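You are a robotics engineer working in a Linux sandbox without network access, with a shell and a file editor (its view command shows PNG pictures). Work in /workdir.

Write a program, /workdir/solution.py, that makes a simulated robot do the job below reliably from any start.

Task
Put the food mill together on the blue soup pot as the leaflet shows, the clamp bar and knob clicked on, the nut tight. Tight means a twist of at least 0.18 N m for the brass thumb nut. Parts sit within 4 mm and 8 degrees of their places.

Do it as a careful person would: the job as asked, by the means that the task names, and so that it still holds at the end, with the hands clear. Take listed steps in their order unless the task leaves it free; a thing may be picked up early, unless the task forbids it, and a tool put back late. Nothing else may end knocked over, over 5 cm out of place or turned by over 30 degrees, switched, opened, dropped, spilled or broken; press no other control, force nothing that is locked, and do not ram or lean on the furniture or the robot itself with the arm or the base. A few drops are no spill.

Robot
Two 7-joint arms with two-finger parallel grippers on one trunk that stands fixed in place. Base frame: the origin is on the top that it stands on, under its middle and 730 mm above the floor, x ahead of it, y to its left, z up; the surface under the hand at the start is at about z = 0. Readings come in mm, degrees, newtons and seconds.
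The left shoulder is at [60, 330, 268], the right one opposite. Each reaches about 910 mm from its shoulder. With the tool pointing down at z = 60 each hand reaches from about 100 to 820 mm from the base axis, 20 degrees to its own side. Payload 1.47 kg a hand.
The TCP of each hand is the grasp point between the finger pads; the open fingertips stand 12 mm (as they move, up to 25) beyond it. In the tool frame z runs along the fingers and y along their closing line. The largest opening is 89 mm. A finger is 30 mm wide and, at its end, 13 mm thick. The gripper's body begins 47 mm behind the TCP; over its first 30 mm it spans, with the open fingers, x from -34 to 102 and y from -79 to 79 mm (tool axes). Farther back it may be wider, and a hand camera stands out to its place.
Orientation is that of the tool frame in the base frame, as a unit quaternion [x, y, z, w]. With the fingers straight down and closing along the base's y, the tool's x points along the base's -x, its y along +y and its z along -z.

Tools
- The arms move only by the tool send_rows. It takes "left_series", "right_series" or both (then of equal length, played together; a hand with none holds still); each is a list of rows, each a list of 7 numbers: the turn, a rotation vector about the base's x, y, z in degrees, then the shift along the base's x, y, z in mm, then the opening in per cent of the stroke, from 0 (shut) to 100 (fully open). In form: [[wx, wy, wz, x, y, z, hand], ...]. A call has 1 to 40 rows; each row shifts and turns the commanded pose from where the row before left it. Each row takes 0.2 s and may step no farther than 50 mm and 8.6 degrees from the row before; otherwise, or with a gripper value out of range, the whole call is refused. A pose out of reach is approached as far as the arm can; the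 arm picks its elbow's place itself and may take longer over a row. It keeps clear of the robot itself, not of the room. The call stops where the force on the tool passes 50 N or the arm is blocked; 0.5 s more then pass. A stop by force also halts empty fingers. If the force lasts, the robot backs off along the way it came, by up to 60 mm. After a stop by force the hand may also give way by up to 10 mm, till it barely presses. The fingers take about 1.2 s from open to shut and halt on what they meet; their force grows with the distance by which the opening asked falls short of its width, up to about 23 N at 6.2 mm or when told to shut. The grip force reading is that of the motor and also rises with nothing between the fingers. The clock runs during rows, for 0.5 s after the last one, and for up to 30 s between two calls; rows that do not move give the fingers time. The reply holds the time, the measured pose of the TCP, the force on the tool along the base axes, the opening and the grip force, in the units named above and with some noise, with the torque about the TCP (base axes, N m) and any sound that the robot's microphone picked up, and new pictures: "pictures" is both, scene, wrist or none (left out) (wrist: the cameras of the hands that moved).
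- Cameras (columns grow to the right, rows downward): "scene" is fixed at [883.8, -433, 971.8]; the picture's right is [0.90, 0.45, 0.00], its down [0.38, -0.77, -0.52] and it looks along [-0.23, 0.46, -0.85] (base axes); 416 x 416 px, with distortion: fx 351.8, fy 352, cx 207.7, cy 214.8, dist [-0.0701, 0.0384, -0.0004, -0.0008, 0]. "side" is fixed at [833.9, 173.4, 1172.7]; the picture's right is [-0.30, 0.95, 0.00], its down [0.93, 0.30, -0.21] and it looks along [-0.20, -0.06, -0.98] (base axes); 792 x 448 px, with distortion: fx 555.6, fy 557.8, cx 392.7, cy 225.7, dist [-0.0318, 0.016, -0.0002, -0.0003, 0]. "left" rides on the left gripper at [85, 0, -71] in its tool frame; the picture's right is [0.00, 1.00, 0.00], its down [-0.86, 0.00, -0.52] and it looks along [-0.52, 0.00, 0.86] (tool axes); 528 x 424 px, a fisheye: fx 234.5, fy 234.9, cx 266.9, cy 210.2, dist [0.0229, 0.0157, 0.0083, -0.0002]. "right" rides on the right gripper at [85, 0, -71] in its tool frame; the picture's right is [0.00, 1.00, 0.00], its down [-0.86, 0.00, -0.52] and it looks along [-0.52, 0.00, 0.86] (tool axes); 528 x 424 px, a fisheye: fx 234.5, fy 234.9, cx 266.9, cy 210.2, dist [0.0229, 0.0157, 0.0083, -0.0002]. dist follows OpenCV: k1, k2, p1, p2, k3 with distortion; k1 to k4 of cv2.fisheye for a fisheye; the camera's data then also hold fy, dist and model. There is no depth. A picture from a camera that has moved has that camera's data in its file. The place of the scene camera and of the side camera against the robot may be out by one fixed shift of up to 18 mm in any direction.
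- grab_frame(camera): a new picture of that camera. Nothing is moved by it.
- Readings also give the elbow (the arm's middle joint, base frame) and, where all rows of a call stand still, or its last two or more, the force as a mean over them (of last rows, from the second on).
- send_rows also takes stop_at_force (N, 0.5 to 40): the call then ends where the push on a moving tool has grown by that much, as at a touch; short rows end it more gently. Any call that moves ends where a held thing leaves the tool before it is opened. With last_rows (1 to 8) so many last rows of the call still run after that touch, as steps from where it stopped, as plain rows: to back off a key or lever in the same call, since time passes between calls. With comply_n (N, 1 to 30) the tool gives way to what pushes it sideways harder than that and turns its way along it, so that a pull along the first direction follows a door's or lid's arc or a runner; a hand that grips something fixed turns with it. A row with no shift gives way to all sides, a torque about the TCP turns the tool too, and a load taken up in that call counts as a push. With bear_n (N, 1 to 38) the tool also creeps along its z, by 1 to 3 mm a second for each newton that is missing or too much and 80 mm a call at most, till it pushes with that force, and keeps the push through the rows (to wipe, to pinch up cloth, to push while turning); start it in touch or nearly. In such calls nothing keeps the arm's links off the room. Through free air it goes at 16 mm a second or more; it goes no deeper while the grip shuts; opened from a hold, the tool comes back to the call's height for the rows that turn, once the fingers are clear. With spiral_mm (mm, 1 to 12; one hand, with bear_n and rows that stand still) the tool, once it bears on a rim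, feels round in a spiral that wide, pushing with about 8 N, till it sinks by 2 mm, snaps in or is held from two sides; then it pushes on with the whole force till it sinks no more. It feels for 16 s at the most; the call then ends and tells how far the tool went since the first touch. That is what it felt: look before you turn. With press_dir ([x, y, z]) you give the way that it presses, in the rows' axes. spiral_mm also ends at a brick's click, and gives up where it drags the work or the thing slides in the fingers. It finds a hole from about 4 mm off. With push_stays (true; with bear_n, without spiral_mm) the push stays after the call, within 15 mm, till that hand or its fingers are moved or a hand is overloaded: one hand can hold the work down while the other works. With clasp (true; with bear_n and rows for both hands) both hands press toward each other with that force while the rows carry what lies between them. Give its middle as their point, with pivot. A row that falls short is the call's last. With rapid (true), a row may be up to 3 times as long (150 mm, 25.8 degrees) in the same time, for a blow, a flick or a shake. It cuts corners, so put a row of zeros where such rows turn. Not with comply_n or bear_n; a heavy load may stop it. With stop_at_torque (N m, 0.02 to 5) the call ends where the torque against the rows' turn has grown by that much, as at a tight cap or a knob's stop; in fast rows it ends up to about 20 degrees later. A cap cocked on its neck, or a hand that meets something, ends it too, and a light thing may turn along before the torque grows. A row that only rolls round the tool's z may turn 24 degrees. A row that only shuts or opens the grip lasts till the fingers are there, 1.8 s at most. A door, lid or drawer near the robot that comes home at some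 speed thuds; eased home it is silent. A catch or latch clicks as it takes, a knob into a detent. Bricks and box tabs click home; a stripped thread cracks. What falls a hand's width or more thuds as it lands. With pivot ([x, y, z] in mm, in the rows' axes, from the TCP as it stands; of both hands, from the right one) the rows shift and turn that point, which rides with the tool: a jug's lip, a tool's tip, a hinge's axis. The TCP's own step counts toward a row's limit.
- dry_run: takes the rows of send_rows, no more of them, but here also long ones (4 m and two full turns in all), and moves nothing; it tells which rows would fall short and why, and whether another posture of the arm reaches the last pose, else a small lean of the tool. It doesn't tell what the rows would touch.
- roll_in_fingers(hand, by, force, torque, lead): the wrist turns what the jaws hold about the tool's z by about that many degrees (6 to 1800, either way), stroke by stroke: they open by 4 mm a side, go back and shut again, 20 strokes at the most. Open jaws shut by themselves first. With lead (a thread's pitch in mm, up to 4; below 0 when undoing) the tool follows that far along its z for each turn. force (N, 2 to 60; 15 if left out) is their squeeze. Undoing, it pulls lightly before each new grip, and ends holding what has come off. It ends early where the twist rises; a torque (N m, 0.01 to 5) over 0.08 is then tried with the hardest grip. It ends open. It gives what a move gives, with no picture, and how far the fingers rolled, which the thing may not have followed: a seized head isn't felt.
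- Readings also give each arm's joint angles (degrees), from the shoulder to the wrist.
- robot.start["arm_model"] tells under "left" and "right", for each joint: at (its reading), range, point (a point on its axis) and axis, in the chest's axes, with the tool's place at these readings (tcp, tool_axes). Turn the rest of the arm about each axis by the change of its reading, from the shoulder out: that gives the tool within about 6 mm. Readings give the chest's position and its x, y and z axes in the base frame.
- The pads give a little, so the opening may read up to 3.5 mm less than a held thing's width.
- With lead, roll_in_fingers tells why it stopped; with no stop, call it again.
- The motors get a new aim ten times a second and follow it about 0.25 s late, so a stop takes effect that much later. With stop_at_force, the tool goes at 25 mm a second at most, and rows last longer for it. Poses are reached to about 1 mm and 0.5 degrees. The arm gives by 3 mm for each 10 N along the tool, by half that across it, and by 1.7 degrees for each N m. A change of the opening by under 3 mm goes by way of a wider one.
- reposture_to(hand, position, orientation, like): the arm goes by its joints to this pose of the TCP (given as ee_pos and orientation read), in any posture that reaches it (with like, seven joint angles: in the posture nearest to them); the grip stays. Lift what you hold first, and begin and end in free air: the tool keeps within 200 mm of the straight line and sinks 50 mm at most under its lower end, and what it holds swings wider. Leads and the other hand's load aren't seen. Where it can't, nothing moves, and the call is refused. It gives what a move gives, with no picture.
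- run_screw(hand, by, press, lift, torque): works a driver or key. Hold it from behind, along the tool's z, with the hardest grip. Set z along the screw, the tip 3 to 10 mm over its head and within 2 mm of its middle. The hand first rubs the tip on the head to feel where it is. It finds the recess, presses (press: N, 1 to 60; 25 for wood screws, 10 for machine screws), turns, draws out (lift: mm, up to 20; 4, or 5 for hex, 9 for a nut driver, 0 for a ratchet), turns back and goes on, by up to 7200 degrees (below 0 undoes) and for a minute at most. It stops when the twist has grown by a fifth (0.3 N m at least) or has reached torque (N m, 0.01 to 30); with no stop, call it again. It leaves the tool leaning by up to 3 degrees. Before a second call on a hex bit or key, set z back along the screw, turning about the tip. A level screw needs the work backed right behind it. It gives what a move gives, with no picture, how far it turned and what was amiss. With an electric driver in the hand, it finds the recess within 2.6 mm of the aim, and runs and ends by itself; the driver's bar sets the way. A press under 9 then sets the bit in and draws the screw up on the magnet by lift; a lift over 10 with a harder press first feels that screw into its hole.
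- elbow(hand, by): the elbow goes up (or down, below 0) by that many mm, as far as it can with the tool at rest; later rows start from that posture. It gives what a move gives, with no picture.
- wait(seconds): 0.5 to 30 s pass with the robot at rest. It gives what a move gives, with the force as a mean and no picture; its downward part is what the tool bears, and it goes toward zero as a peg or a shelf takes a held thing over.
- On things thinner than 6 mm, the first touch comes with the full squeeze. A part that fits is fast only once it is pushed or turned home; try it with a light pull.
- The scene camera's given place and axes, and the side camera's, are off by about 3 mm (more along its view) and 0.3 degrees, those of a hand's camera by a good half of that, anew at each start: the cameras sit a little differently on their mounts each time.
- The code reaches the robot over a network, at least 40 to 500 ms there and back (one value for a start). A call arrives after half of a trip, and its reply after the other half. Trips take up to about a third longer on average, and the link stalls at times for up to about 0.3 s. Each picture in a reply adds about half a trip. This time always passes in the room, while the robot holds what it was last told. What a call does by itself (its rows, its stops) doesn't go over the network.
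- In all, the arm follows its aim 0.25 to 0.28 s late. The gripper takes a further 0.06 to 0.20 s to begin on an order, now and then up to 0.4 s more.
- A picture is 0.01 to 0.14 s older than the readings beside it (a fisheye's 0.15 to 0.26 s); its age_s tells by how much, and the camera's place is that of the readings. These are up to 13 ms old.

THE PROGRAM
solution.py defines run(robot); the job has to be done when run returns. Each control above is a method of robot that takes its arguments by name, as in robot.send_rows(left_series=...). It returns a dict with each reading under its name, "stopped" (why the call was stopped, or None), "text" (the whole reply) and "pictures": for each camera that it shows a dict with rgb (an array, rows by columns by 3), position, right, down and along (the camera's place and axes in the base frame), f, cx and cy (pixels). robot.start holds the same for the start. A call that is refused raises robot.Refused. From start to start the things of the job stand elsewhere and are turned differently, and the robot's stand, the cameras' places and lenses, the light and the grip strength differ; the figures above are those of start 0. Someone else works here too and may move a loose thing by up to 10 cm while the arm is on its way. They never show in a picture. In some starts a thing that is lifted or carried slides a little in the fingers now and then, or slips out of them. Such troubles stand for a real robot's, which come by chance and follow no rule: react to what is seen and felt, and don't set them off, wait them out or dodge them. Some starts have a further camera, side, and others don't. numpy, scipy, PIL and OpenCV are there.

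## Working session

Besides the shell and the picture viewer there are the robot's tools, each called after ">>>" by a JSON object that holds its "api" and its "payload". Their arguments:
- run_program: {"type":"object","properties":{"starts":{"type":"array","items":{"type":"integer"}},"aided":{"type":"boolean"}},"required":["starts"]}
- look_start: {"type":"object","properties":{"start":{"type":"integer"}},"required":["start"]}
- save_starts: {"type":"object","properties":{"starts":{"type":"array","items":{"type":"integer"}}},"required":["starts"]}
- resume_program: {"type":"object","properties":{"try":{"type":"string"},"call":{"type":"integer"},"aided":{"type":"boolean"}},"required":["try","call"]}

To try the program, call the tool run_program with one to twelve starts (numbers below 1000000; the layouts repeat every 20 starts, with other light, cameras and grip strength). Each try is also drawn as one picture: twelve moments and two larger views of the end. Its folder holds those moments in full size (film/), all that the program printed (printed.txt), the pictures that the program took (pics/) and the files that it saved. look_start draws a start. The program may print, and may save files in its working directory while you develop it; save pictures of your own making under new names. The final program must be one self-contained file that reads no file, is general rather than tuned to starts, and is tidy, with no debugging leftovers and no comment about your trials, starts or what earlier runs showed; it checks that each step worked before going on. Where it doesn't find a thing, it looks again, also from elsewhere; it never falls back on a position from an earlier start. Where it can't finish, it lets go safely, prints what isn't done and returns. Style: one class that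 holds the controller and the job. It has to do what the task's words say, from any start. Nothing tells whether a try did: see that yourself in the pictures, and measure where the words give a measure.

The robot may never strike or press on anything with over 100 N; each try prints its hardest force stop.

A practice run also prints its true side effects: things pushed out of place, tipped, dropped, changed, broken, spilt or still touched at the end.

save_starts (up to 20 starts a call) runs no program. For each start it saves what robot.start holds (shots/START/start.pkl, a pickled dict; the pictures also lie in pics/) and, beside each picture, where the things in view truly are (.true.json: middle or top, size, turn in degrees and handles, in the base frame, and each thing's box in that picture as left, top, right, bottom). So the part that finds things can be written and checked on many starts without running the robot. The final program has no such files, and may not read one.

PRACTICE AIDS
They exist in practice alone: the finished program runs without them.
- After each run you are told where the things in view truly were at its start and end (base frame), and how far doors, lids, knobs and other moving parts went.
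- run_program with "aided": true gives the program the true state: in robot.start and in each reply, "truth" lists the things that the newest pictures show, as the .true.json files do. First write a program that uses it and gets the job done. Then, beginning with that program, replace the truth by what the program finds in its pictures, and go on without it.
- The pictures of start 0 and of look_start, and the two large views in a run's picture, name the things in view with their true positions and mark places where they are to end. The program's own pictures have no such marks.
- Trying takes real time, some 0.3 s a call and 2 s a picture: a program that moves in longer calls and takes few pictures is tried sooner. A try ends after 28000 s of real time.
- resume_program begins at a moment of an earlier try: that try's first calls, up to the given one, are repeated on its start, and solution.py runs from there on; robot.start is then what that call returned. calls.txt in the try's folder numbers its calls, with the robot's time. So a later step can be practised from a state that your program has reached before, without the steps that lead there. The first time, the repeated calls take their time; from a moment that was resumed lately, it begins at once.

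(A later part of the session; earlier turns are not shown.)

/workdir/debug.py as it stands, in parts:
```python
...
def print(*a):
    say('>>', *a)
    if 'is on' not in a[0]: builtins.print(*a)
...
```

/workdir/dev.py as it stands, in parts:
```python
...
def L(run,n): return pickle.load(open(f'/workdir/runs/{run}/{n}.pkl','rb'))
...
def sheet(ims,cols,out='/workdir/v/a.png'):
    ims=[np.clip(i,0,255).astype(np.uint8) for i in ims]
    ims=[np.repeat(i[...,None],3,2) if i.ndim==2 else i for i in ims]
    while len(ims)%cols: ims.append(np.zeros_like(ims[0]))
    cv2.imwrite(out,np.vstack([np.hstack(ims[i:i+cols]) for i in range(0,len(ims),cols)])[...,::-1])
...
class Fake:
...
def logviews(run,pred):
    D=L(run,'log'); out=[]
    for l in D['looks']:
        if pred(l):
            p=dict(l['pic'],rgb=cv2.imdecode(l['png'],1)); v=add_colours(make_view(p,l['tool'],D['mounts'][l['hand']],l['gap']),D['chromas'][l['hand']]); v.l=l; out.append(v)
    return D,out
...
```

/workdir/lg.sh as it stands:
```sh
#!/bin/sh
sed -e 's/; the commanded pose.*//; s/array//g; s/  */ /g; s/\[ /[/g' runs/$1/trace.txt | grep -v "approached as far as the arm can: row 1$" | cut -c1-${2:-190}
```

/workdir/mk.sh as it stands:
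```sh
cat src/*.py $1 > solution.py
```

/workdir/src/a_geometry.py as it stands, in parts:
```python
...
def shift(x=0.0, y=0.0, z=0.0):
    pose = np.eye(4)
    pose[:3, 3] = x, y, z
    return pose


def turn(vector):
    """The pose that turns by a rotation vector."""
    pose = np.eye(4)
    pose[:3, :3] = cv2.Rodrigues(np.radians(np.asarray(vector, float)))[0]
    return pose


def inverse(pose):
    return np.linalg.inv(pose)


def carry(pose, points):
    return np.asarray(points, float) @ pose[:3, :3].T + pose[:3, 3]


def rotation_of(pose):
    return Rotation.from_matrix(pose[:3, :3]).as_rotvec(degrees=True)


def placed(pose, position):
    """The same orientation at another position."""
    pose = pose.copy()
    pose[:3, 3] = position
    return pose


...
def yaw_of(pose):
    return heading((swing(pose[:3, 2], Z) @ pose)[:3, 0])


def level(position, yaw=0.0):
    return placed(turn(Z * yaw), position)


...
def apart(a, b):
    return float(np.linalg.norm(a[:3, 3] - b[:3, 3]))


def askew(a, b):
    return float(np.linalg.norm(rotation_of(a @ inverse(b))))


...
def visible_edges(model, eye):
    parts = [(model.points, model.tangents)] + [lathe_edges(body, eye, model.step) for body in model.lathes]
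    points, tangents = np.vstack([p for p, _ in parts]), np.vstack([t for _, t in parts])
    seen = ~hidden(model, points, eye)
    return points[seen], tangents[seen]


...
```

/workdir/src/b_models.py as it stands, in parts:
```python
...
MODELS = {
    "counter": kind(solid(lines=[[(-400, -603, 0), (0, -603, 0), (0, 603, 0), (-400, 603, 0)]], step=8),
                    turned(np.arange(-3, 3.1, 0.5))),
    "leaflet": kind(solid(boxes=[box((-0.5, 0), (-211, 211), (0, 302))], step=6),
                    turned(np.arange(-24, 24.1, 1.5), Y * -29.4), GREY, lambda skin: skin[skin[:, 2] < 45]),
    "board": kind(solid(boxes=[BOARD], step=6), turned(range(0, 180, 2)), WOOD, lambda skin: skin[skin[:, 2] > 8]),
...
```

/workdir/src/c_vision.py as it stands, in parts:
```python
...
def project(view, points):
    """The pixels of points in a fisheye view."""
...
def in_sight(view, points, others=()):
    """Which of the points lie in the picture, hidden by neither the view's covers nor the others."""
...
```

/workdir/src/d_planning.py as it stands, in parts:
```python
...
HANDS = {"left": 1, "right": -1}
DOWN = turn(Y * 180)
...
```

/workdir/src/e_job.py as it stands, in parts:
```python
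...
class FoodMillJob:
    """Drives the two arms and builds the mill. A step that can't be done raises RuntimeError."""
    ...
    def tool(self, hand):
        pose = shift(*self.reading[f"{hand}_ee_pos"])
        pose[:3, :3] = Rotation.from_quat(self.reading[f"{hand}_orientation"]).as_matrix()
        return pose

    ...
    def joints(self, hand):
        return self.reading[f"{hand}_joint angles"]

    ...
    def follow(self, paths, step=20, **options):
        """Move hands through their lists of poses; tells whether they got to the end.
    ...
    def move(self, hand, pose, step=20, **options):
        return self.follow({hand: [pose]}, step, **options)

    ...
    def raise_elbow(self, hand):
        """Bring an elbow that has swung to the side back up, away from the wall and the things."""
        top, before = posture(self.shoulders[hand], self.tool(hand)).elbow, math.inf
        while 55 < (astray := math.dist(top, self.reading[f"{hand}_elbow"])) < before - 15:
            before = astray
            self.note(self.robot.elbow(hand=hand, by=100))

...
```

```bash
cd /workdir && cat > t25.py <<'E'
from dev import *
D,V=logviews('019_start6',lambda l:l['call']<=30 and l['call']>=14)
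ims=[]
for v in V:
    l=v.l; print(l['call'],l['load'] is not None)
    pose = v.tool@inverse(l['load']['grip']) if l['load'] else l['poses']['hopper']
    im=v.rgb.copy()
    m=MODELS['hopper']; p,_=visible_edges(m,carry(inverse(pose),v.eye)); p=carry(pose,p); px=project(v,p[in_sight(v,p)])
    im=cv2.resize(np.clip(im,0,255).astype(np.uint8),None,fx=1.3,fy=1.3)
    for u in px: cv2.circle(im,(int(u[0]*1.3),int(u[1]*1.3)),1,(0,255,0),-1)
    ims.append(im)
sheet([ims[i] for i in (0,1,2,4)],2)
E
python3 t25.py
```

```text
15 False
17 False
24 True
28 True
30 True
```

View /workdir/v/a.png

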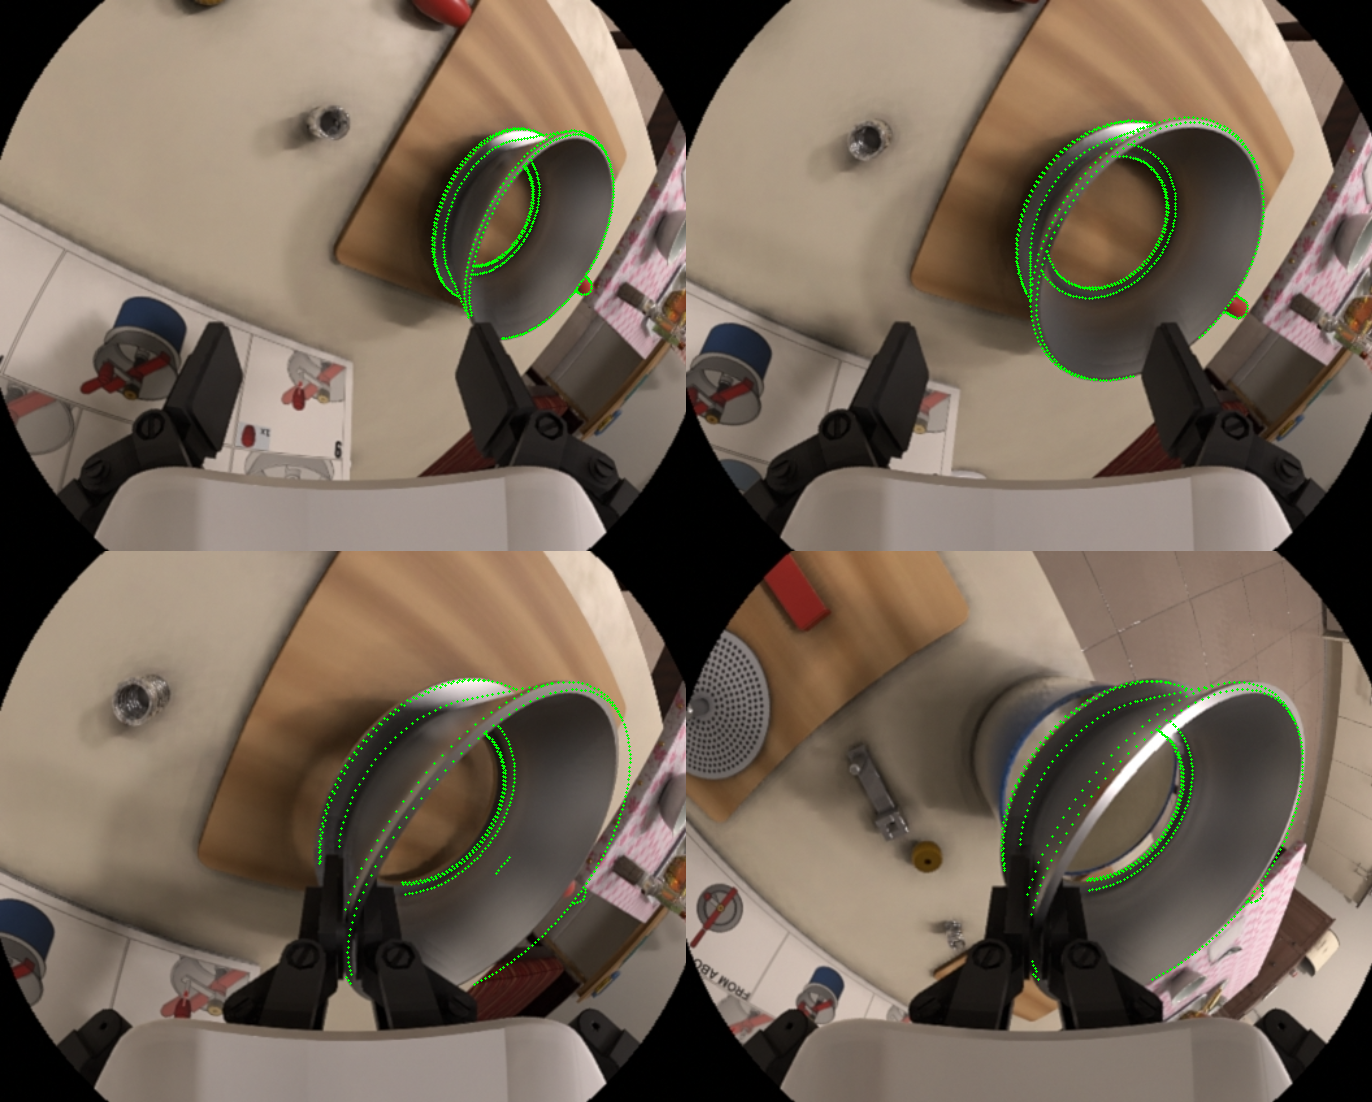

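```bash
cd /workdir && ./lg.sh 019_start7 230 | sed -n '/#161/,/#246/p' | cut -c1-230; ls runs/019_start7/ runs/019_start7/film; sed -n 165,182p runs/019_start7/calls.txt
```

```text
274s #161 ! heard: snap
274s #161 guarded False left [-0. -0.3 3.5] F [0.5, -0.6, -2.3] part [447.5 128.1 129.6] y-164.3 t0.4
274s #161 lower True [447.5 128.1 129.6] y-164.3 t0.4 aim [447.3 128.4 130.2] y-164.4 t0.0
282s #167 track True [0.38] [0. 0. 0.] [err [0.6 -1.2 -0.8] y-82 t0]
282s #167 SITS bar True [0.69, 0.69] [447.2 128.5 129.8] y-164.2 t0.5 off [-2.7 0.5 -0.3] [err [0.3 -0.6 -2.1] y-164 t0]
282s #167 >> The bar is on.
290s #172 ! the left upper arm leant on something, up to 49 N
290s #172 ! stopped in row 5 (left hand): the arm was blocked (upper arm on something outside)
292s #173 ! the left upper arm leant on something, up to 37 N
294s #174 ! the left upper arm leant on something, up to 55 N
294s #174 ! stopped in row 5 (left hand): the arm was blocked (upper arm on something outside)
296s #175 ! the left upper arm leant on something, up to 28 N
306s #180 MOVED leaflet [205.0, 54.0, 133.0] [216.0, 57.0, 133.0] 0
316s #185 survey (0,)
316s #185 track True [0.53] [0. 0. 0.] [err [0.6 -1.2 -0.8] y-82 t0]
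316s #185 search knob 0.59 [364.5 -93. -1.9] y0.0 t0.0 [err [-0.5 -1. -1.9] y-143 t0]
316s #185 search nut 0.73 [662.5 -97. 7.8] y-0.0 t10.9 [err [1.1 0.5 -1.6] y-142 t0]
316s #185 search crank 0.51 [718.7 478.8 0.3] y119.5 t10.5 [err [0.7 -0.2 -2.9] y120 t12]
343s #199 track True [0.53] [0. 0. 0.] [err [0.6 -1.2 -0.8] y-82 t0]
343s #199 search crank 0.50 [718.7 479.1 -0.1] y120.0 t11.4 [err [0.8 -0.1 -2.9] y120 t12]
343s #199 search crank 0.50 76 [718.7 479.1 -0.1] y120.0 t11.4 [err [0.8 -0.1 -2.9] y120 t12]
343s #199 search crank 0.50 92 [718.7 479.1 -0.1] y120.0 t11.4 [err [0.8 -0.1 -2.9] y120 t12]
343s #199 search crank 0.50 144 [718.7 479.1 -0.1] y120.0 t11.4 [err [0.8 -0.1 -2.9] y120 t12]
360s #202 ! the left upper arm leant on something, up to 5 N
362s #204 ! the left upper arm leant on something, up to 9 N
363s #205 ! the left upper arm leant on something, up to 9 N
365s #206 ! the left upper arm leant on something, up to 9 N
366s #207 search crank 0.55 [717.3 478.7 2.2] y120.0 t12.1 [err [-0.4 -0.4 -0.6] y120 t12]
366s #207 APPROACH crank left final=True cost 23.3 w7.6 gap 23.6 grip [69.3 4.2 29.4] pitch 32 goalyaw 105 j [-29 48 19 72 -20 63 8]
370s #208 ! the left upper arm leant on something, up to 5 N
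383s #218 pick_up False gap 23.9
393s #225 search crank 0.62 [728.8 483.4 1.6] y131.5 t10.7 [err [0.8 0.9 -0.8] y131 t10]
393s #225 APPROACH crank left final=True cost 23.7 w7.6 gap 23.6 grip [59.5 4.3 33.4] pitch 32 goalyaw 105 j [-10 40 6 89 -49 54 -81]
405s #232 grip True moved(tool) [-0.4 -0.1 0.4] [-0.3 -0.1 -0.1] [0.58, 0.27, 0.59, 0.59] gap 8.1 [err [1.1 1.3 -0.9] y131 t11]
405s #232 pick_up True gap 8.1
411s #234 MOVED leaflet [218.0, 57.0, 133.0] [230.0, 71.0, 133.0] 0
418s #240 grip True moved(tool) [0.1 0. 0.2] [0.7 -0.3 0.3] [0.49, 0.3, 0.37, 0.48] gap 8.1 [err [0.7 0.9 -0.9] y105 t0]
418s #240 track True [0.48] [0. 0. 0.] [err [0.6 -1.2 -0.8] y-82 t0]
418s #240 measure paddle True [0.69, 0.69, 0.69] [450.1 129.1 76.9] y105.6 t1.3 [err [-0.2 1.3 0.2] y106 t1]
427s #246 guarded False left [0.7 0.1 5.4] F [-0.4, 0.0, -0.8] part [448.9 129.6 166.1] y105.4 t1.3
runs/019_start7/:
calls.txt
film
film.png
log.pkl
pics
printed.txt
solution.py
trace.txt

runs/019_start7/film:
00_0s.png
01_42s.png
02_79s.png
03_105s.png
04_147s.png
05_185s.png
06_258s.png
07_325s.png
08_447s.png
09_581s.png
10_877s.png
11_953s.png
165 279.7 s send_rows
166 281.1 s send_rows
167 281.9 s send_rows
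168 284.5 s send_rows
169 286.1 s send_rows
170 287.8 s send_rows
171 288.6 s send_rows
172 290.3 s send_rows
173 292.3 s send_rows
174 294.2 s send_rows
175 296.3 s send_rows
176 298.7 s send_rows
177 300.2 s send_rows
178 301.5 s send_rows
179 303.1 s send_rows
180 306.5 s send_rows
181 308.0 s send_rows
182 310.4 s send_rows
```

View /workdir/runs/019_start7/film.png

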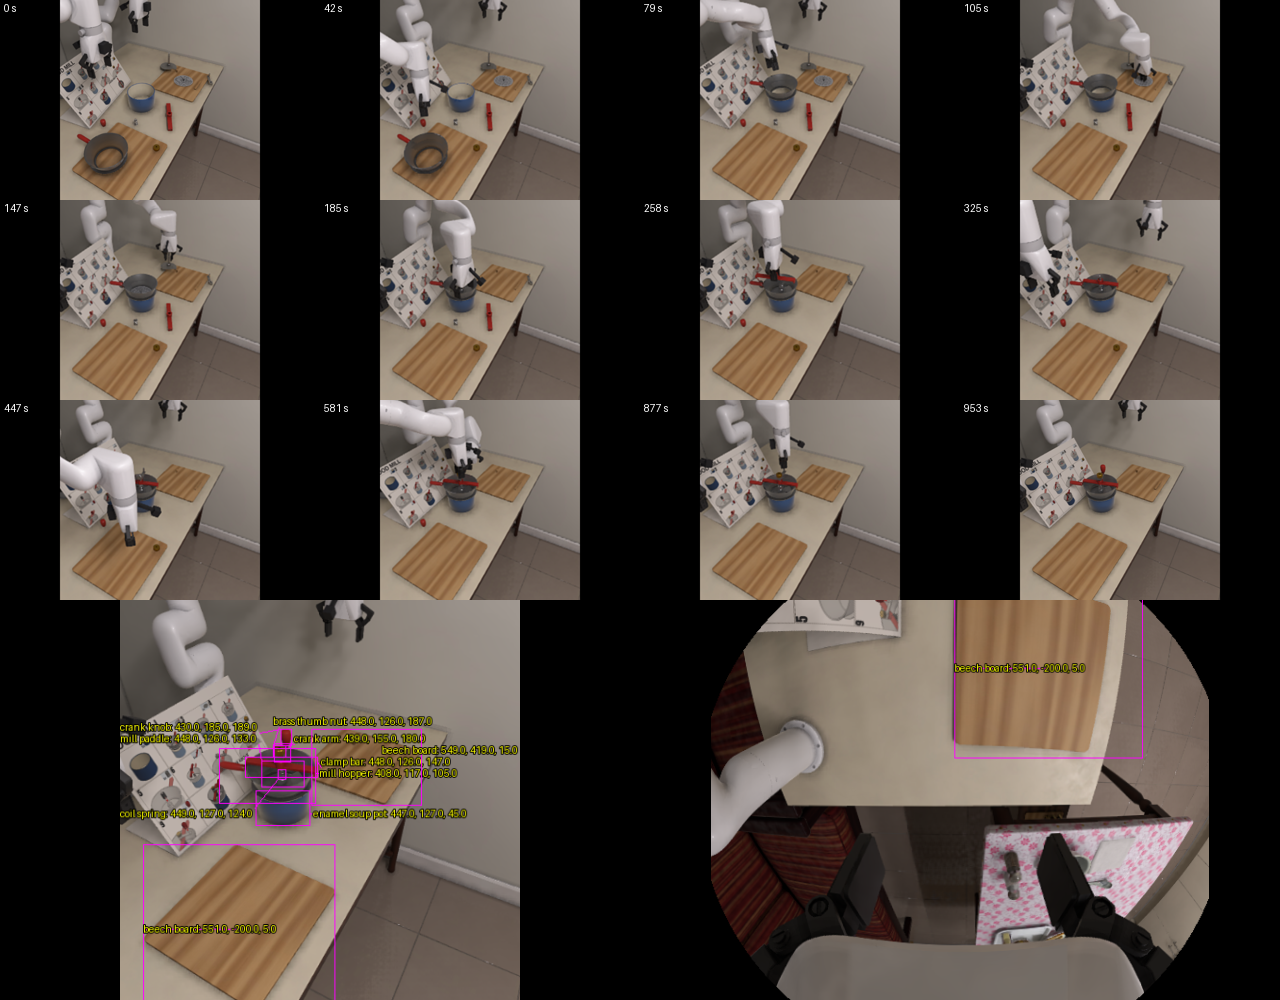

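```bash
cd /workdir && cat src/a_geometry* | sed -n 1,135p; python3 - <<'E'
import pickle,numpy as np
np.set_printoptions(precision=3,suppress=True,linewidth=170)
s=pickle.load(open('/workdir/shots/7/start.pkl','rb'))
for h in('left','right'):
    for k,v in s['arm_model'][h].items(): print(h,k,np.array(v).tolist())
E
```

```text
"""Put the food mill together on the blue soup pot.

Lengths are in mm and angles in degrees. A pose is a 4 x 4 matrix. Every part has a small solid
model, whose pose is found by fitting the model's edges to the hand cameras' pictures.
"""
import contextlib
import functools
import itertools
import math
import re
from types import SimpleNamespace

import cv2
import numpy as np
from scipy.spatial.transform import Rotation

# ---------------------------------------------------------------------------------------- poses

X, Y, Z = np.eye(3)


def unit(v):
    return v / (np.linalg.norm(v, axis=-1, keepdims=True) + 1e-12)


def shift(x=0.0, y=0.0, z=0.0):
    pose = np.eye(4)
    pose[:3, 3] = x, y, z
    return pose


def turn(vector):
    """The pose that turns by a rotation vector."""
    pose = np.eye(4)
    pose[:3, :3] = cv2.Rodrigues(np.radians(np.asarray(vector, float)))[0]
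    return pose


def inverse(pose):
    return np.linalg.inv(pose)


def carry(pose, points):
    return np.asarray(points, float) @ pose[:3, :3].T + pose[:3, 3]


def rotation_of(pose):
    return Rotation.from_matrix(pose[:3, :3]).as_rotvec(degrees=True)


def placed(pose, position):
    """The same orientation at another position."""
    pose = pose.copy()
    pose[:3, 3] = position
    return pose


def heading(vector):
    return math.degrees(math.atan2(vector[1], vector[0]))


def wrap(angle, period=360.0):
    return (angle + period / 2) % period - period / 2


def angle_between(a, b):
    return math.degrees(math.acos(np.clip(unit(a) @ unit(b), -1, 1)))


def tilt_of(pose):
    return angle_between(pose[:3, 2], Z)


def swing(a, b):
    """The shortest turn from direction a to direction b."""
    axis = np.cross(a, b)
    if np.linalg.norm(axis) < 1e-9:
        axis = np.cross(a, X if abs(a[0]) < 0.9 else Y)
    return turn(unit(axis) * angle_between(a, b))


def yaw_of(pose):
    return heading((swing(pose[:3, 2], Z) @ pose)[:3, 0])


def level(position, yaw=0.0):
    return placed(turn(Z * yaw), position)


def levelled(pose, pivot):
    """The pose stood upright about one of its own points."""
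    return level(carry(pose, pivot), yaw_of(pose)) @ shift(*-pivot)


def unrolled(pose):
    """The pose of a round thing, turned about its own axis until its y is level."""
    return level(pose[:3, 3], heading(pose[:3, 2])) @ turn(Y * tilt_of(pose))


def apart(a, b):
    return float(np.linalg.norm(a[:3, 3] - b[:3, 3]))


def askew(a, b):
    return float(np.linalg.norm(rotation_of(a @ inverse(b))))


def midway(a, b):
    return placed(turn(rotation_of(b @ inverse(a)) / 2) @ a, (a + b)[:3, 3] / 2)


# --------------------------------------------------------------------------------------- solids


def lathe(profile, frame=shift()):
    """A solid of revolution from an anticlockwise (r, z) outline, about the frame's z."""
    start = np.array(profile, float)
    end = np.roll(start, -1, axis=0)
    normal = unit((end - start) @ np.array([[0.0, -1.0], [1.0, 0.0]]))
    return SimpleNamespace(frame=frame, back=inverse(frame), start=start, end=end, normal=normal)


def rod(radius, bottom, top, frame=shift()):
    return lathe([(0, bottom), (radius, bottom), (radius, top), (0, top)], frame)


def tube(bore, radius, bottom, top):
    return lathe([(bore, bottom), (radius, bottom), (radius, top), (bore, top)])


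def box(xs, ys, zs):
    return np.array([xs, ys, zs], float).T


def solid(lathes=(), boxes=(), lines=(), sheet=(), step=1.5):
left at [80.43, -53.77, -40.86, 122.8, -32.54, 101.11, -133.65]
left range [[-175.0, 175.0], [-116.0, 118.0], [-175.0, 175.0], [-3.0, 181.0], [-175.0, 175.0], [-95.0, 178.0], [-175.0, 175.0]]
left point [[60.0, 330.0, 0.0], [60.0, 330.0, 0.0], [20.7, 563.1, 173.2], [58.5, 545.6, 205.2], [312.0, 340.4, 335.3], [312.0, 340.4, 335.3], [364.4, 285.4, 238.3]]
left axis [[0.0, 0.0, -1.0], [0.9861, 0.1662, 0.0], [0.1341, -0.7954, -0.591], [0.6815, 0.507, -0.5278], [-0.6774, 0.7099, -0.1927], [0.7235, 0.6903, 0.0], [0.0, 0.0, 1.0]]
left slides [False, False, False, False, False, False, False]
left tcp [364.4, 285.4, 88.5]
left tool_axes [[-1.0, -0.0001, 0.0], [-0.0001, 1.0, 0.0], [0.0, 0.0, -1.0]]
right at [35.76, -10.16, 3.79, 114.88, 0.69, 75.25, -140.68]
right range [[-175.0, 175.0], [-116.0, 118.0], [-175.0, 175.0], [-3.0, 181.0], [-175.0, 175.0], [-95.0, 178.0], [-175.0, 175.0]]
right point [[60.0, -330.0, 0.0], [60.0, -330.0, 0.0], [18.1, -360.2, 288.4], [57.9, -327.2, 297.7], [328.8, -104.1, 285.5], [328.8, -104.1, 285.5], [387.6, -56.0, 188.5]]
right axis [[0.0, 0.0, 1.0], [-0.5844, 0.8114, 0.0], [-0.1431, -0.1031, 0.9843], [-0.636, 0.7716, -0.0117], [0.7481, 0.6128, -0.2545], [-0.6337, 0.7736, 0.0], [0.0, 0.0001, -1.0]]
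right slides [False, False, False, False, False, False, False]
right tcp [387.6, -56.0, 38.7]
right tool_axes [[-1.0, 0.0, 0.0], [0.0, 1.0, 0.0001], [0.0, 0.0001, -1.0]]
```

```bash
cd /workdir && cat > exp6.py <<'E'


import pickle
from scipy.optimize import least_squares
np.set_printoptions(precision=1, suppress=True, linewidth=200)
def run(robot):
    J = FoodMillJob(robot); log = []
    note = J.note
    def n2(r):
        log.append({k: v for k, v in r.items() if k != 'pictures'}); return note(r)
    J.note = n2
    chest = np.array(robot.start['chest position'])
    def fk(hand, q):
        m = robot.start['arm_model'][hand]; T = shift(*chest); pts = []
        for a, p, ax, at in zip(q, np.array(m['point']), np.array(m['axis']), m['at']):
            pts.append(carry(T, p)); T = T @ shift(*p) @ turn(ax * (a - at)) @ shift(*-p)
        t = shift(*m['tcp']); t[:3, :3] = np.array(m['tool_axes']).T
        return T @ t, pts
    def like(hand, tool, j1):
        q0 = np.array(J.joints(hand), float)
        def res(q):
            T, _ = fk(hand, q); return np.r_[(T - tool)[:3, 3], 5 * rotation_of(T @ inverse(tool)), 3 * (q[0] - j1), 0.01 * (q - q0)]
        return least_squares(res, q0).x
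    def show(tag, hand):
        r = J.reading; T, pts = fk(hand, J.joints(hand))
        extra = [l[:90] for l in r['text'].split('\n') if not l.startswith(('time_s', 'left_', 'right_', 'chest'))]
        print(tag, f"{r['time_s']:.1f}", np.round(J.joints(hand)).astype(int), J.tool(hand)[:3, 3], 'fk', (T - J.tool(hand))[:3, 3], 'elb', np.array(r[hand + '_elbow']) - pts[3], extra)
    def repost(hand, tool, j1):
        q = like(hand, tool, j1)
        try:
            J.note(robot.reposture_to(hand=hand, position=tool[:3, 3].tolist(), orientation=Rotation.from_matrix(tool[:3, :3]).as_quat().tolist(), like=q.tolist()))
        except robot.Refused as e: print('refused', e)
        J.aims[hand] = J.tool(hand); show(f'repost {np.round(q).astype(int)}', hand)
    J.follow({h: [] for h in HANDS})
    for h in HANDS: J.raise_elbow(h)
    h = 'left'; show('start', h)
    J.move(h, level((560, 400, 260), 170) @ DOWN, 32); show('move', h)
    repost(h, J.tool(h), 25)
    for p in ((640, 450, 200), (690, 470, 110), (690, 470, 60), (640, 450, 200)):
        J.move(h, level(p, 170) @ DOWN, 20); show('move', h)
    for y in (110, 50, 170, 230):
        J.move(h, level((640, 450, 200), y) @ DOWN, 32); show(f'yaw {y}', h)
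    repost(h, level((560, 400, 300), 170) @ DOWN, 0)
    repost(h, level((500, 450, 340), 90) @ DOWN, 0)
    h = 'right'
    J.move(h, level((600, -250, 260), -150) @ DOWN, 32); J.raise_elbow(h); show('move', h)
    J.move(h, level((660, -200, 207), -168) @ DOWN, 32); J.raise_elbow(h); show('move', h)
    for by in (30, 60, 120, 240, 720):
        try: J.note(robot.roll_in_fingers(hand=h, by=by, force=15, torque=0.27, lead=1.0))
        except robot.Refused as e: print('refused', e)
        J.aims[h] = J.tool(h); show(f'roll {by} yaw {yaw_of(J.tool(h) @ DOWN):.0f}', h)
    for w in (24, -24, -24, 24):
        J.note(robot.send_rows(right_series=[[0, 0, w, 0, 0, 0, 50]] * 4)); J.aims[h] = J.tool(h); show(f'rows {w}', h)
    pickle.dump(log, open('log.pkl', 'wb'))
E
sh mk.sh exp6.py
```

```text
(no output)
```

>>> {"api": "run_program", "payload": {"starts": [7], "aided": true}}

```text
start 7: the program ran to its end; ended at 53 s after 26 calls; force stops 0; side effects: none; picture: runs/020_start7/film.png
truly, at the start (base frame, mm): enamel soup pot middle [447.0, 128.0, 45.0], turned -82.0 degrees; mill hopper middle [473.0, -234.0, 44.0], turned 176.0 degrees; sieve disc middle [564.0, 421.0, 22.0], turned -85.0 degrees; mill paddle middle [415.0, 518.0, 65.0], turned -2.0 degrees; coil spring middle [499.0, -13.0, 15.0], turned 10.0 degrees; crank arm middle [706.0, 505.0, 21.0], turned 120.0 degrees; clamp bar middle [621.0, 106.0, 16.0], turned 119.0 degrees; brass thumb nut middle [660.0, -98.0, 17.0], turned -142.0 degrees; crank knob middle [365.0, -92.0, 19.0], turned -143.0 degrees; leaflet middle [205.0, 54.0, 133.0], turned 96.0 degrees; beech board middle [551.0, -200.0, 5.0], turned 88.0 degrees; beech board middle [549.0, 419.0, 15.0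], turned 88.0 degrees
truly, at the end (base frame, mm): enamel soup pot middle [447.0, 128.0, 45.0], turned -82.0 degrees; mill hopper middle [473.0, -234.0, 44.0], turned 176.0 degrees; sieve disc middle [564.0, 421.0, 22.0], turned -85.0 degrees; mill paddle middle [415.0, 518.0, 65.0], turned -2.0 degrees; coil spring middle [499.0, -13.0, 15.0], turned 10.0 degrees; crank arm middle [706.0, 505.0, 21.0], turned 120.0 degrees; clamp bar middle [621.0, 106.0, 16.0], turned 119.0 degrees; brass thumb nut middle [660.0, -98.0, 17.0], turned -142.0 degrees; crank knob middle [365.0, -92.0, 19.0], turned -143.0 degrees; beech board middle [551.0, -200.0, 5.0], turned 88.0 degrees; beech board middle [549.0, 419.0, 15.0], turned 88.0 degrees
 z of: [150.0, -230.0]"]
yaw 230 26.3 [ 20  31 -41  88  21  70  25] [639.1 449.7 199.5] fk [ 0.5 -0.3  0.6] elb [ 0.7 -1.7 -1.6] ["left joints allow a turn about the tool's z of: [210.0, -170.0]"]
repost [  0   5  -8  99   1  76 -19] 28.0 [  2   5 -10  99   1  76 -19] [559.9 399.8 299.6] fk [0.4 0.1 0.1] elb [-2.3  0.6 -1.2] []
repost [   0   -5  -15  104   -1   81 -104] 30.4 [  -2   -5  -13  104   -1   81 -104] [500.1 450.  340.1] fk [0.2 0.1 0. ] elb [1.5 4.9 0.1] []
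move 34.6 [ 17  14 -10  95   3  72 -23] [ 599.5 -250.9  259.7] fk [0.6 0.1 0.4] elb [-2.8 -0.6 -2.7] ["right joints allow a turn about the tool's z of: [200.0, -150.0]"]
move 35.8 [ 20  30 -10  80   5  70  -3] [ 661.1 -199.5  209.2] fk [ 0.2  0.5 -0.8] elb [ 1.6 -2.4 -1.4] ["right joints allow a turn about the tool's z of: [190.0, -180.0]"]
roll 30 yaw -168 39.1 [ 20  30 -10  80   5  70  -3] [ 660.1 -199.6  207.7] fk [0.3 0.6 0.2] elb [-0.8  0.3 -1.1] ['fingers rolled: 0.0', 'strokes: 0', 'stopped: the jaws are shut, and hold nothing']
roll 60 yaw -168 41.1 [ 20  30 -10  80   5  70  -3] [ 660.1 -199.6  207.7] fk [0.3 0.6 0.2] elb [-0.8  0.3 -1.1] ['fingers rolled: 0.0', 'strokes: 0', 'stopped: the jaws are shut, and hold nothing']
roll 120 yaw -168 43.2 [ 20  30 -10  80   5  70  -3] [ 660.1 -199.6  207.7] fk [0.3 0.6 0.2] elb [-0.8  0.3 -1.1] ['fingers rolled: 0.0', 'strokes: 0', 'stopped: the jaws are shut, and hold nothing']
roll 240 yaw -168 45.3 [ 20  30 -10  80   5  70  -3] [ 660.1 -199.6  207.7] fk [0.3 0.6 0.2] elb [-0.8  0.3 -1.1] ['fingers rolled: 0.0', 'strokes: 0', 'stopped: the jaws are shut, and hold nothing']
roll 720 yaw -168 47.4 [ 20  30 -10  80   5  70  -3] [ 660.1 -199.6  207.7] fk [0.3 0.6 0.2] elb [-0.8  0.3 -1.1] ['fingers rolled: 0.0', 'strokes: 0', 'stopped: the jaws are shut, and hold nothing']
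rows 24 48.7 [  8  29   6  81  -4  70 -94] [ 660.2 -199.1  207.5] fk [0.2 0.2 0.7] elb [ 0.7 -2.  -1.9] ["right joints allow a turn about the tool's z of: [290.0, -90.0]"]
rows -24 50.1 [18 30 -8 80  4 71 -2] [ 660.1 -199.1  207.7] fk [0.6 0.1 0.3] elb [-1.4  1.2  3.9] ["right joints allow a turn about the tool's z of: [190.0, -180.0]"]
rows -24 51.6 [ 31  31 -25  81  14  71  88] [ 659.1 -198.8  207.6] fk [ 0.3  0.1 -0. ] elb [-1.4 -1.8  0.6] ["right joints allow a turn about the tool's z of: [100.0, -280.0]"]
rows 24 53.0 [19 30 -9 80  4 70 -3] [ 659.8 -199.4  207.5] fk [ 0.4 -0.1 -0.2] elb [-2.5 -1.3 -0.6] ["right joints allow a turn about the tool's z of: [190.0, -180.0]"]
```

```bash
cd /workdir && cut -c1-200 runs/020_start7/printed.txt | head -12; grep -n "roll_in" exp*.py | cut -c1-220; ls runs | tr '\n' ' '
```

```text
start 3.2 [  32  -34  -16  125   -9   88 -161] [364.5 285.5 356.6] fk [ 0.2 -0.3  0. ] elb [-0.  -2.6  1.9] ['left hand out of reach, approached as far as the arm can: row 1']
move 8.0 [  7   6 -16 105   2  70 -19] [559.9 400.8 260.3] fk [ 0.1 -0.8  0.1] elb [1.2 1.6 1.3] ["left joints allow a turn about the tool's z of: [150.0, -190.0]"]
repost [ 25   7 -35 105   4  70 -21] 9.1 [ 23   7 -33 105   4  70 -20] [559.7 401.4 260.2] fk [ 0.1 -0.6 -0.5] elb [ 0.9  0.2 -1.5] []
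move 10.9 [ 12  28 -31  88  15  69 -31] [640.  449.  198.9] fk [ 0.2  0.1 -0.2] elb [-1.3 -0.8 -1.5] ["left joints allow a turn about the tool's z of: [150.0, -230.0]"]
move 12.8 [  6  44 -26  77  20  63 -34] [690.6 469.  111.3] fk [-0.1  0.4  0.2] elb [ 0.7 -1.6 -0.5] ["left joints allow a turn about the tool's z of: [160.0, -220.0]"]
move 13.9 [  6  48 -27  79  23  58 -35] [690.7 470.4  61.4] fk [-0.3 -1.  -0.9] elb [ 0.5  3.  -1.6] ["left joints allow a turn about the tool's z of: [170.0, -220.0]"]
move 16.2 [ 12  28 -31  89  15  68 -31] [639.4 449.9 199.8] fk [ 0.3 -0.   0.1] elb [-1.1  1.  -3.3] ["left joints allow a turn about the tool's z of: [150.0, -230.0]"]
yaw 110 18.4 [  6  26 -23  89  11  67 -88] [639.2 451.2 199.3] fk [ 0.3 -0.7  0.6] elb [-0.6  0.7  0.8] ["left joints allow a turn about the tool's z of: [90.0, -290.0]"]
yaw 50 20.6 [  -2   25  -12   89    6   66 -145] [639.3 450.4 198.9] fk [ 0.1 -0.  -0.2] elb [ 1.3 -1.1 -4.6] ["left joints allow a turn about the tool's z of: [30.0, -350.0]"]
yaw 170 24.2 [ 12  28 -31  88  15  68 -31] [640.1 448.8 198.6] fk [ 0.3 -0.2  0.1] elb [-0.4  2.7 -1. ] ["left joints allow a turn about the tool's z of: [150.0, -230.0]"]
yaw 230 26.3 [ 20  31 -41  88  21  70  25] [639.1 449.7 199.5] fk [ 0.5 -0.3  0.6] elb [ 0.7 -1.7 -1.6] ["left joints allow a turn about the tool's z of: [210.0, -170.0]"]
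repost [  0   5  -8  99   1  76 -19] 28.0 [  2   5 -10  99   1  76 -19] [559.9 399.8 299.6] fk [0.4 0.1 0.1] elb [-2.3  0.6 -1.2] []
exp3.py:25:        b.last=robot.roll_in_fingers(hand=R,by=720,force=15,torque=0.25,lead=1.0); print(b.last['text']); b.aim[R]=b.tool(R); b.op[R]=b.last['right_finger_gap']/.89
exp4.py:2:    b.last=b.r.roll_in_fingers(hand=R,**kw); b.aim[R]=b.tool(R); b.op[R]=b.last['right_finger_gap']/.89
exp6.py:49:        try: J.note(robot.roll_in_fingers(hand=h, by=by, force=15, torque=0.27, lead=1.0))
002_start0 003_start0 004_start8 005_start0 005_start20 005_start40 006_start8 007_start8 008_start8 009_start8 010_start0 010_start1 010_start2 010_start3 010_start4 010_start5 010_start6 010_start7 010_start8 010_start9 011_start10 011_start11 011_start12 011_start13 011_start14 011_start15 011_start16 011_start17 011_start18 011_start19 012_start0 012_start3 012_start4 012_start9 013_start0 014_start0 015_start0 016_start3 017_start0 017_start3 017_start4 017_start8 018_start1 018_start18 018_start2 018_start5 019_start10 019_start2 019_start6 019_start7 020_start7 
```

```bash
cd /workdir && grep -h -B12 -A3 "strokes" runs/00[4-9]_start8/printed.txt | grep -E "right_joint ang|strokes|rolled|right_orient" | head -30; cat > t26.py <<'E'
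from dev import *
log=L('020_start7','log'); S=Fake(7).start
def frames(m,q):
    T=shift(*S['chest position']); P=[];A=[]
    for a,p,ax,at in zip(q,np.array(m['point']),np.array(m['axis']),m['at']):
        P.append(carry(T,p)); A.append(T[:3,:3]@ax); T=T@shift(*p)@turn(ax*(a-at))@shift(*-p)
    t=shift(*m['tcp']); t[:3,:3]=np.array(m['tool_axes']).T
    return T@t,np.array(P),np.array(A)
def step(m,q,tool):
    for _ in range(2):
        T,P,A=frames(m,q); J=np.vstack([np.radians(np.cross(A,T[:3,3]-P).T),5*A.T])
        q=q+J.T@np.linalg.solve(J@J.T+0.05*np.eye(6),np.r_[(tool-T)[:3,3],5*rotation_of(tool@inverse(T))])
    return q
def tool(r,h):
    p=shift(*r[h+'_ee_pos']); p[:3,:3]=Rotation.from_quat(r[h+'_orientation']).as_matrix(); return p
for a,b in zip(log,log[1:]):
  for h in HANDS:
    A,B=tool(a,h),tool(b,h)
    if apart(A,B)<5 and askew(A,B)<5: continue
    q=np.array(a[h+'_joint angles']); m=S['arm_model'][h]
    for s in np.linspace(0,1,11)[1:]:
        q=step(m,q,placed(turn(rotation_of(B@inverse(A))*s)@A,(A+(B-A)*s)[:3,3]))
    print(h,np.round(a[h+'_joint angles']),np.round(b[h+'_joint angles']),np.round(q-b[h+'_joint angles']))
E
python3 t26.py
```

```text
right_orientation: [-0.62, 0.784, 0.002, -0.006]
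right_joint angles: [56.8, 23.2, -12.3, 89.0, 5.4, 69.1, 146.8]
fingers rolled: 720.0
strokes: 5
right_orientation: [-0.619, 0.785, 0.007, -0.003]
right_joint angles: [50.4, 22.6, -4.6, 89.5, 2.8, 68.2, 148.6]
fingers rolled: 720.0
strokes: 5
right_orientation: [-0.617, 0.787, 0.006, 0.0]
right_joint angles: [48.4, 22.0, -2.1, 90.4, 1.6, 67.5, 149.6]
fingers rolled: 720.0
strokes: 5
['time_s: 323.9', 'stops so far: 1', 'fingers rolled: 90.0', 'strokes: 2'] ['stopped', 'text', 'time_s', 'stops so far', 'fingers rolled', 'strokes', 'truth', 'pictures']
['time_s: 403.8', 'hardest press of base, trunk or arm so far: 43 N', 'stops so far: 1', 'fingers rolled: 720.0', 'strokes: 6'] ['stopped', 'text', 'time_s', 'hardest press of base, trunk or arm so far', 'stops so far', 'fingers rolled', 'strokes', 'truth', 'pictures']
['time_s: 456.6', 'hardest press of base, trunk or arm so far: 43 N', 'stops so far: 1', 'fingers rolled: 720.0', 'strokes: 6'] ['stopped', 'text', 'time_s', 'hardest press of base, trunk or arm so far', 'stops so far', 'fingers rolled', 'strokes', 'truth', 'pictures']
['time_s: 509.2', 'hardest press of base, trunk or arm so far: 43 N', 'stops so far: 1', 'fingers rolled: 720.0', 'strokes: 6'] ['stopped', 'text', 'time_s', 'hardest press of base, trunk or arm so far', 'stops so far', 'fingers rolled', 'strokes', 'truth', 'pictures']
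['time_s: 561.8', 'hardest press of base, trunk or arm so far: 43 N', 'stops so far: 1', 'fingers rolled: 720.0', 'strokes: 6'] ['stopped', 'text', 'time_s', 'hardest press of base, trunk or arm so far', 'stops so far', 'fingers rolled', 'strokes', 'truth', 'pictures']
['time_s: 614.5', 'hardest press of base, trunk or arm so far: 43 N', 'stops so far: 1', 'fingers rolled: 720.0', 'strokes: 6'] ['stopped', 'text', 'time_s', 'hardest press of base, trunk or arm so far', 'stops so far', 'fingers rolled', 'strokes', 'truth', 'pictures']
['time_s: 667.1', 'hardest press of base, trunk or arm so far: 43 N', 'stops so far: 1', 'fingers rolled: 720.0', 'strokes: 6'] ['stopped', 'text', 'time_s', 'hardest press of base, trunk or arm so far', 'stops so far', 'fingers rolled', 'strokes', 'truth', 'pictures']
left [  32.  -34.  -16.  125.   -9.   88. -161.] [  7.   6. -16. 105.   2.  70. -19.] [-1.  0.  1. -0. -0.  0.  0.]
left [ 23.   7. -33. 105.   4.  70. -20.] [ 12.  28. -31.  88.  15.  69. -31.] [ 1.  0. -1.  0.  0. -0. -0.]
left [ 12.  28. -31.  88.  15.  69. -31.] [  6.  44. -26.  77.  20.  63. -34.] [ 1.  0. -1.  0.  1. -0. -0.]
left [  6.  44. -26.  77.  20.  63. -34.] [  6.  48. -27.  79.  23.  58. -35.] [-1. -1.  2.  0. -1. -1.  1.]
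left [  6.  48. -27.  79.  23.  58. -35.] [ 12.  28. -31.  89.  15.  68. -31.] [ 1.  0. -2.  0.  1.  0. -1.]
left [ 12.  28. -31.  89.  15.  68. -31.] [  6.  26. -23.  89.  11.  67. -88.] [-1. -0.  1.  0. -1. -0.  1.]
left [  6.  26. -23.  89.  11.  67. -88.] [  -2.   25.  -12.   89.    6.   66. -145.] [ 1.  0. -1.  0.  1.  0. -0.]
left [  -2.   25.  -12.   89.    6.   66. -145.] [ 12.  28. -31.  88.  15.  68. -31.] [ 0. -0. -0.  0. -0. -0. -0.]
left [ 12.  28. -31.  88.  15.  68. -31.] [ 20.  31. -41.  88.  21.  70.  25.] [-0. -0.  1.  0. -0. -0.  0.]
left [ 20.  31. -41.  88.  21.  70.  25.] [  2.   5. -10.  99.   1.  76. -19.] [ 25.   1. -26.   0.   3.   0.  -2.]
left [  2.   5. -10.  99.   1.  76. -19.] [  -2.   -5.  -13.  104.   -1.   81. -104.] [ 0.  0. -0. -0. -0.  0. -0.]
right [  36.  -10.    4.  115.    1.   75. -141.] [ 17.  14. -10.  95.   3.  72. -23.] [ 1. -0. -1.  0.  0. -0. -0.]
right [ 17.  14. -10.  95.   3.  72. -23.] [ 20.  30. -10.  80.   5.  70.  -3.] [ 0. -0. -0.  0.  0.  0. -0.]
right [ 20.  30. -10.  80.   5.  70.  -3.] [  8.  29.   6.  81.  -4.  70. -94.] [ 1.  0. -1. -0.  1.  0. -0.]
right [  8.  29.   6.  81.  -4.  70. -94.] [18. 30. -8. 80.  4. 71. -2.] [ 1.  0. -1.  0.  0.  0. -0.]
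right [18. 30. -8. 80.  4. 71. -2.] [ 31.  31. -25.  81.  14.  71.  88.] [-1. -0.  2.  0. -1. -0.  1.]
right [ 31.  31. -25.  81.  14.  71.  88.] [19. 30. -9. 80.  4. 70. -3.] [ 1.  0. -1.  0.  1.  0. -0.]
```

```bash
cd /workdir && python3 - <<'E'
s=open('exp6.py').read()
i=s.index("    h = 'left'; show('start', h)")
s=s[:i]+'''    h = 'right'
    for y0 in (-140, -60):
      for by in (40, 140, 300, 720):
        J.opening[h] = 50
        J.move(h, level((365, -92, 120), y0) @ DOWN, 32); J.raise_elbow(h)
        J.move(h, level((365, -92, 33), y0) @ DOWN, 8); show('at', h)
        try: J.note(robot.roll_in_fingers(hand=h, by=by, force=15, torque=0.27, lead=0.01))
        except robot.Refused as e: print('refused', e)
        J.aims[h] = J.tool(h); show(f'roll {by} yaw {yaw_of(J.tool(h) @ DOWN):.0f}', h)
        J.move(h, shift(z=90) @ J.tool(h), 20)
        if y0 == -60 and by == 300: break
'''
s=s.replace("'fk', (T - J.tool(hand))[:3, 3], 'elb', np.array(r[hand + '_elbow']) - pts[3], extra","[e for e in extra if 'allow' not in e]")
open('exp7.py','w').write(s)
E
sh mk.sh exp7.py
```

```text
(no output)
```

>>> {"api": "run_program", "payload": {"starts": [7]}}

```text
start 7: the program ran to its end; ended at 132 s after 34 calls; force stops 0; side effects: none; picture: runs/021_start7/film.png
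truly, at the start (base frame, mm): enamel soup pot middle [447.0, 128.0, 45.0], turned -82.0 degrees; mill hopper middle [473.0, -234.0, 44.0], turned 176.0 degrees; sieve disc middle [564.0, 421.0, 22.0], turned -85.0 degrees; mill paddle middle [415.0, 518.0, 65.0], turned -2.0 degrees; coil spring middle [499.0, -13.0, 15.0], turned 10.0 degrees; crank arm middle [706.0, 505.0, 21.0], turned 120.0 degrees; clamp bar middle [621.0, 106.0, 16.0], turned 119.0 degrees; brass thumb nut middle [660.0, -98.0, 17.0], turned -142.0 degrees; crank knob middle [365.0, -92.0, 19.0], turned -143.0 degrees; leaflet middle [205.0, 54.0, 133.0], turned 96.0 degrees; beech board middle [551.0, -200.0, 5.0], turned 88.0 degrees; beech board middle [549.0, 419.0, 15.0], turned 88.0 degrees
truly, at the end (base frame, mm): enamel soup pot middle [447.0, 128.0, 45.0], turned -82.0 degrees; mill hopper middle [473.0, -234.0, 44.0], turned 176.0 degrees; sieve disc middle [564.0, 421.0, 22.0], turned -85.0 degrees; mill paddle middle [415.0, 518.0, 65.0], turned -2.0 degrees; coil spring middle [499.0, -13.0, 15.0], turned 10.0 degrees; crank arm middle [706.0, 505.0, 21.0], turned 120.0 degrees; clamp bar middle [621.0, 106.0, 16.0], turned 119.0 degrees; brass thumb nut middle [660.0, -98.0, 17.0], turned -142.0 degrees; crank knob middle [364.0, -93.0, 19.0], turned 97.0 degrees; leaflet middle [205.0, 54.0, 133.0], turned 96.0 degrees; beech board middle [551.0, -200.0, 5.0], turned 88.0 degrees; beech board middle [549.0, 419.0, 15.0], turned 88.0 degrees
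at 10.0 [ 23   7  14 146  -4  26   1] [364.4 -91.9  33.9] []
roll 40 yaw 180 16.1 [ 27   7  11 146  -3  26  40] [365.4 -91.3  33.8] ['fingers rolled: 40.0', 'strokes: 1']
at 22.0 [ 29   7   9 146  -2  27   0] [364.6 -92.4  33.1] []
roll 140 yaw 80 30.4 [ 41   7  -3 147   1  26 137] [364.  -93.2  33.2] ['fingers rolled: 140.0', 'strokes: 2']
at 38.7 [ 46   7  -7 146   2  27  -3] [365.9 -91.8  33.9] []
roll 300 yaw 100 58.2 [ 49   7 -11 146   2  26 116] [364.8 -92.1  33.6] ['fingers rolled: 300.0', 'strokes: 3']
at 66.1 [ 52   8 -14 146   4  27  -5] [365.8 -92.   33. ] []
roll 720 yaw 40 109.4 [ 74   9 -34 146  10  27 171] [365.7 -92.3  33.7] ['fingers rolled: 720.0', 'strokes: 5']
at 114.8 [ 128   66 -101  137   65   80  175] [365.6 -92.2 122.2] ['right hand out of reach, approached as far as the arm can: row 1 (row 1: the arm would mee']
roll 40 yaw -5 117.5 [ 128   66 -101  137   65   80  175] [365.6 -92.2 122.1] ['fingers rolled: 0.0', 'strokes: 0', 'stopped: the jaws are shut, and hold nothing']
at 121.2 [ 128   66 -102  137   65   80  176] [365.7 -92.1 123.3] ['right hand out of reach, approached as far as the arm can: row 1 (row 1: the arm would mee']
roll 140 yaw -5 123.9 [ 128   66 -102  137   65   80  176] [365.7 -92.1 123.3] ['fingers rolled: 0.0', 'strokes: 0', 'stopped: the jaws are shut, and hold nothing']
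at 127.6 [ 128   66 -102  137   65   80  176] [365.7 -92.1 123.2] ['right hand out of reach, approached as far as the arm can: row 1 (row 1: the arm would mee']
roll 300 yaw -5 130.2 [ 128   66 -102  137   65   80  176] [365.7 -92.1 123.2] ['fingers rolled: 0.0', 'strokes: 0', 'stopped: the jaws are shut, and hold nothing']
```

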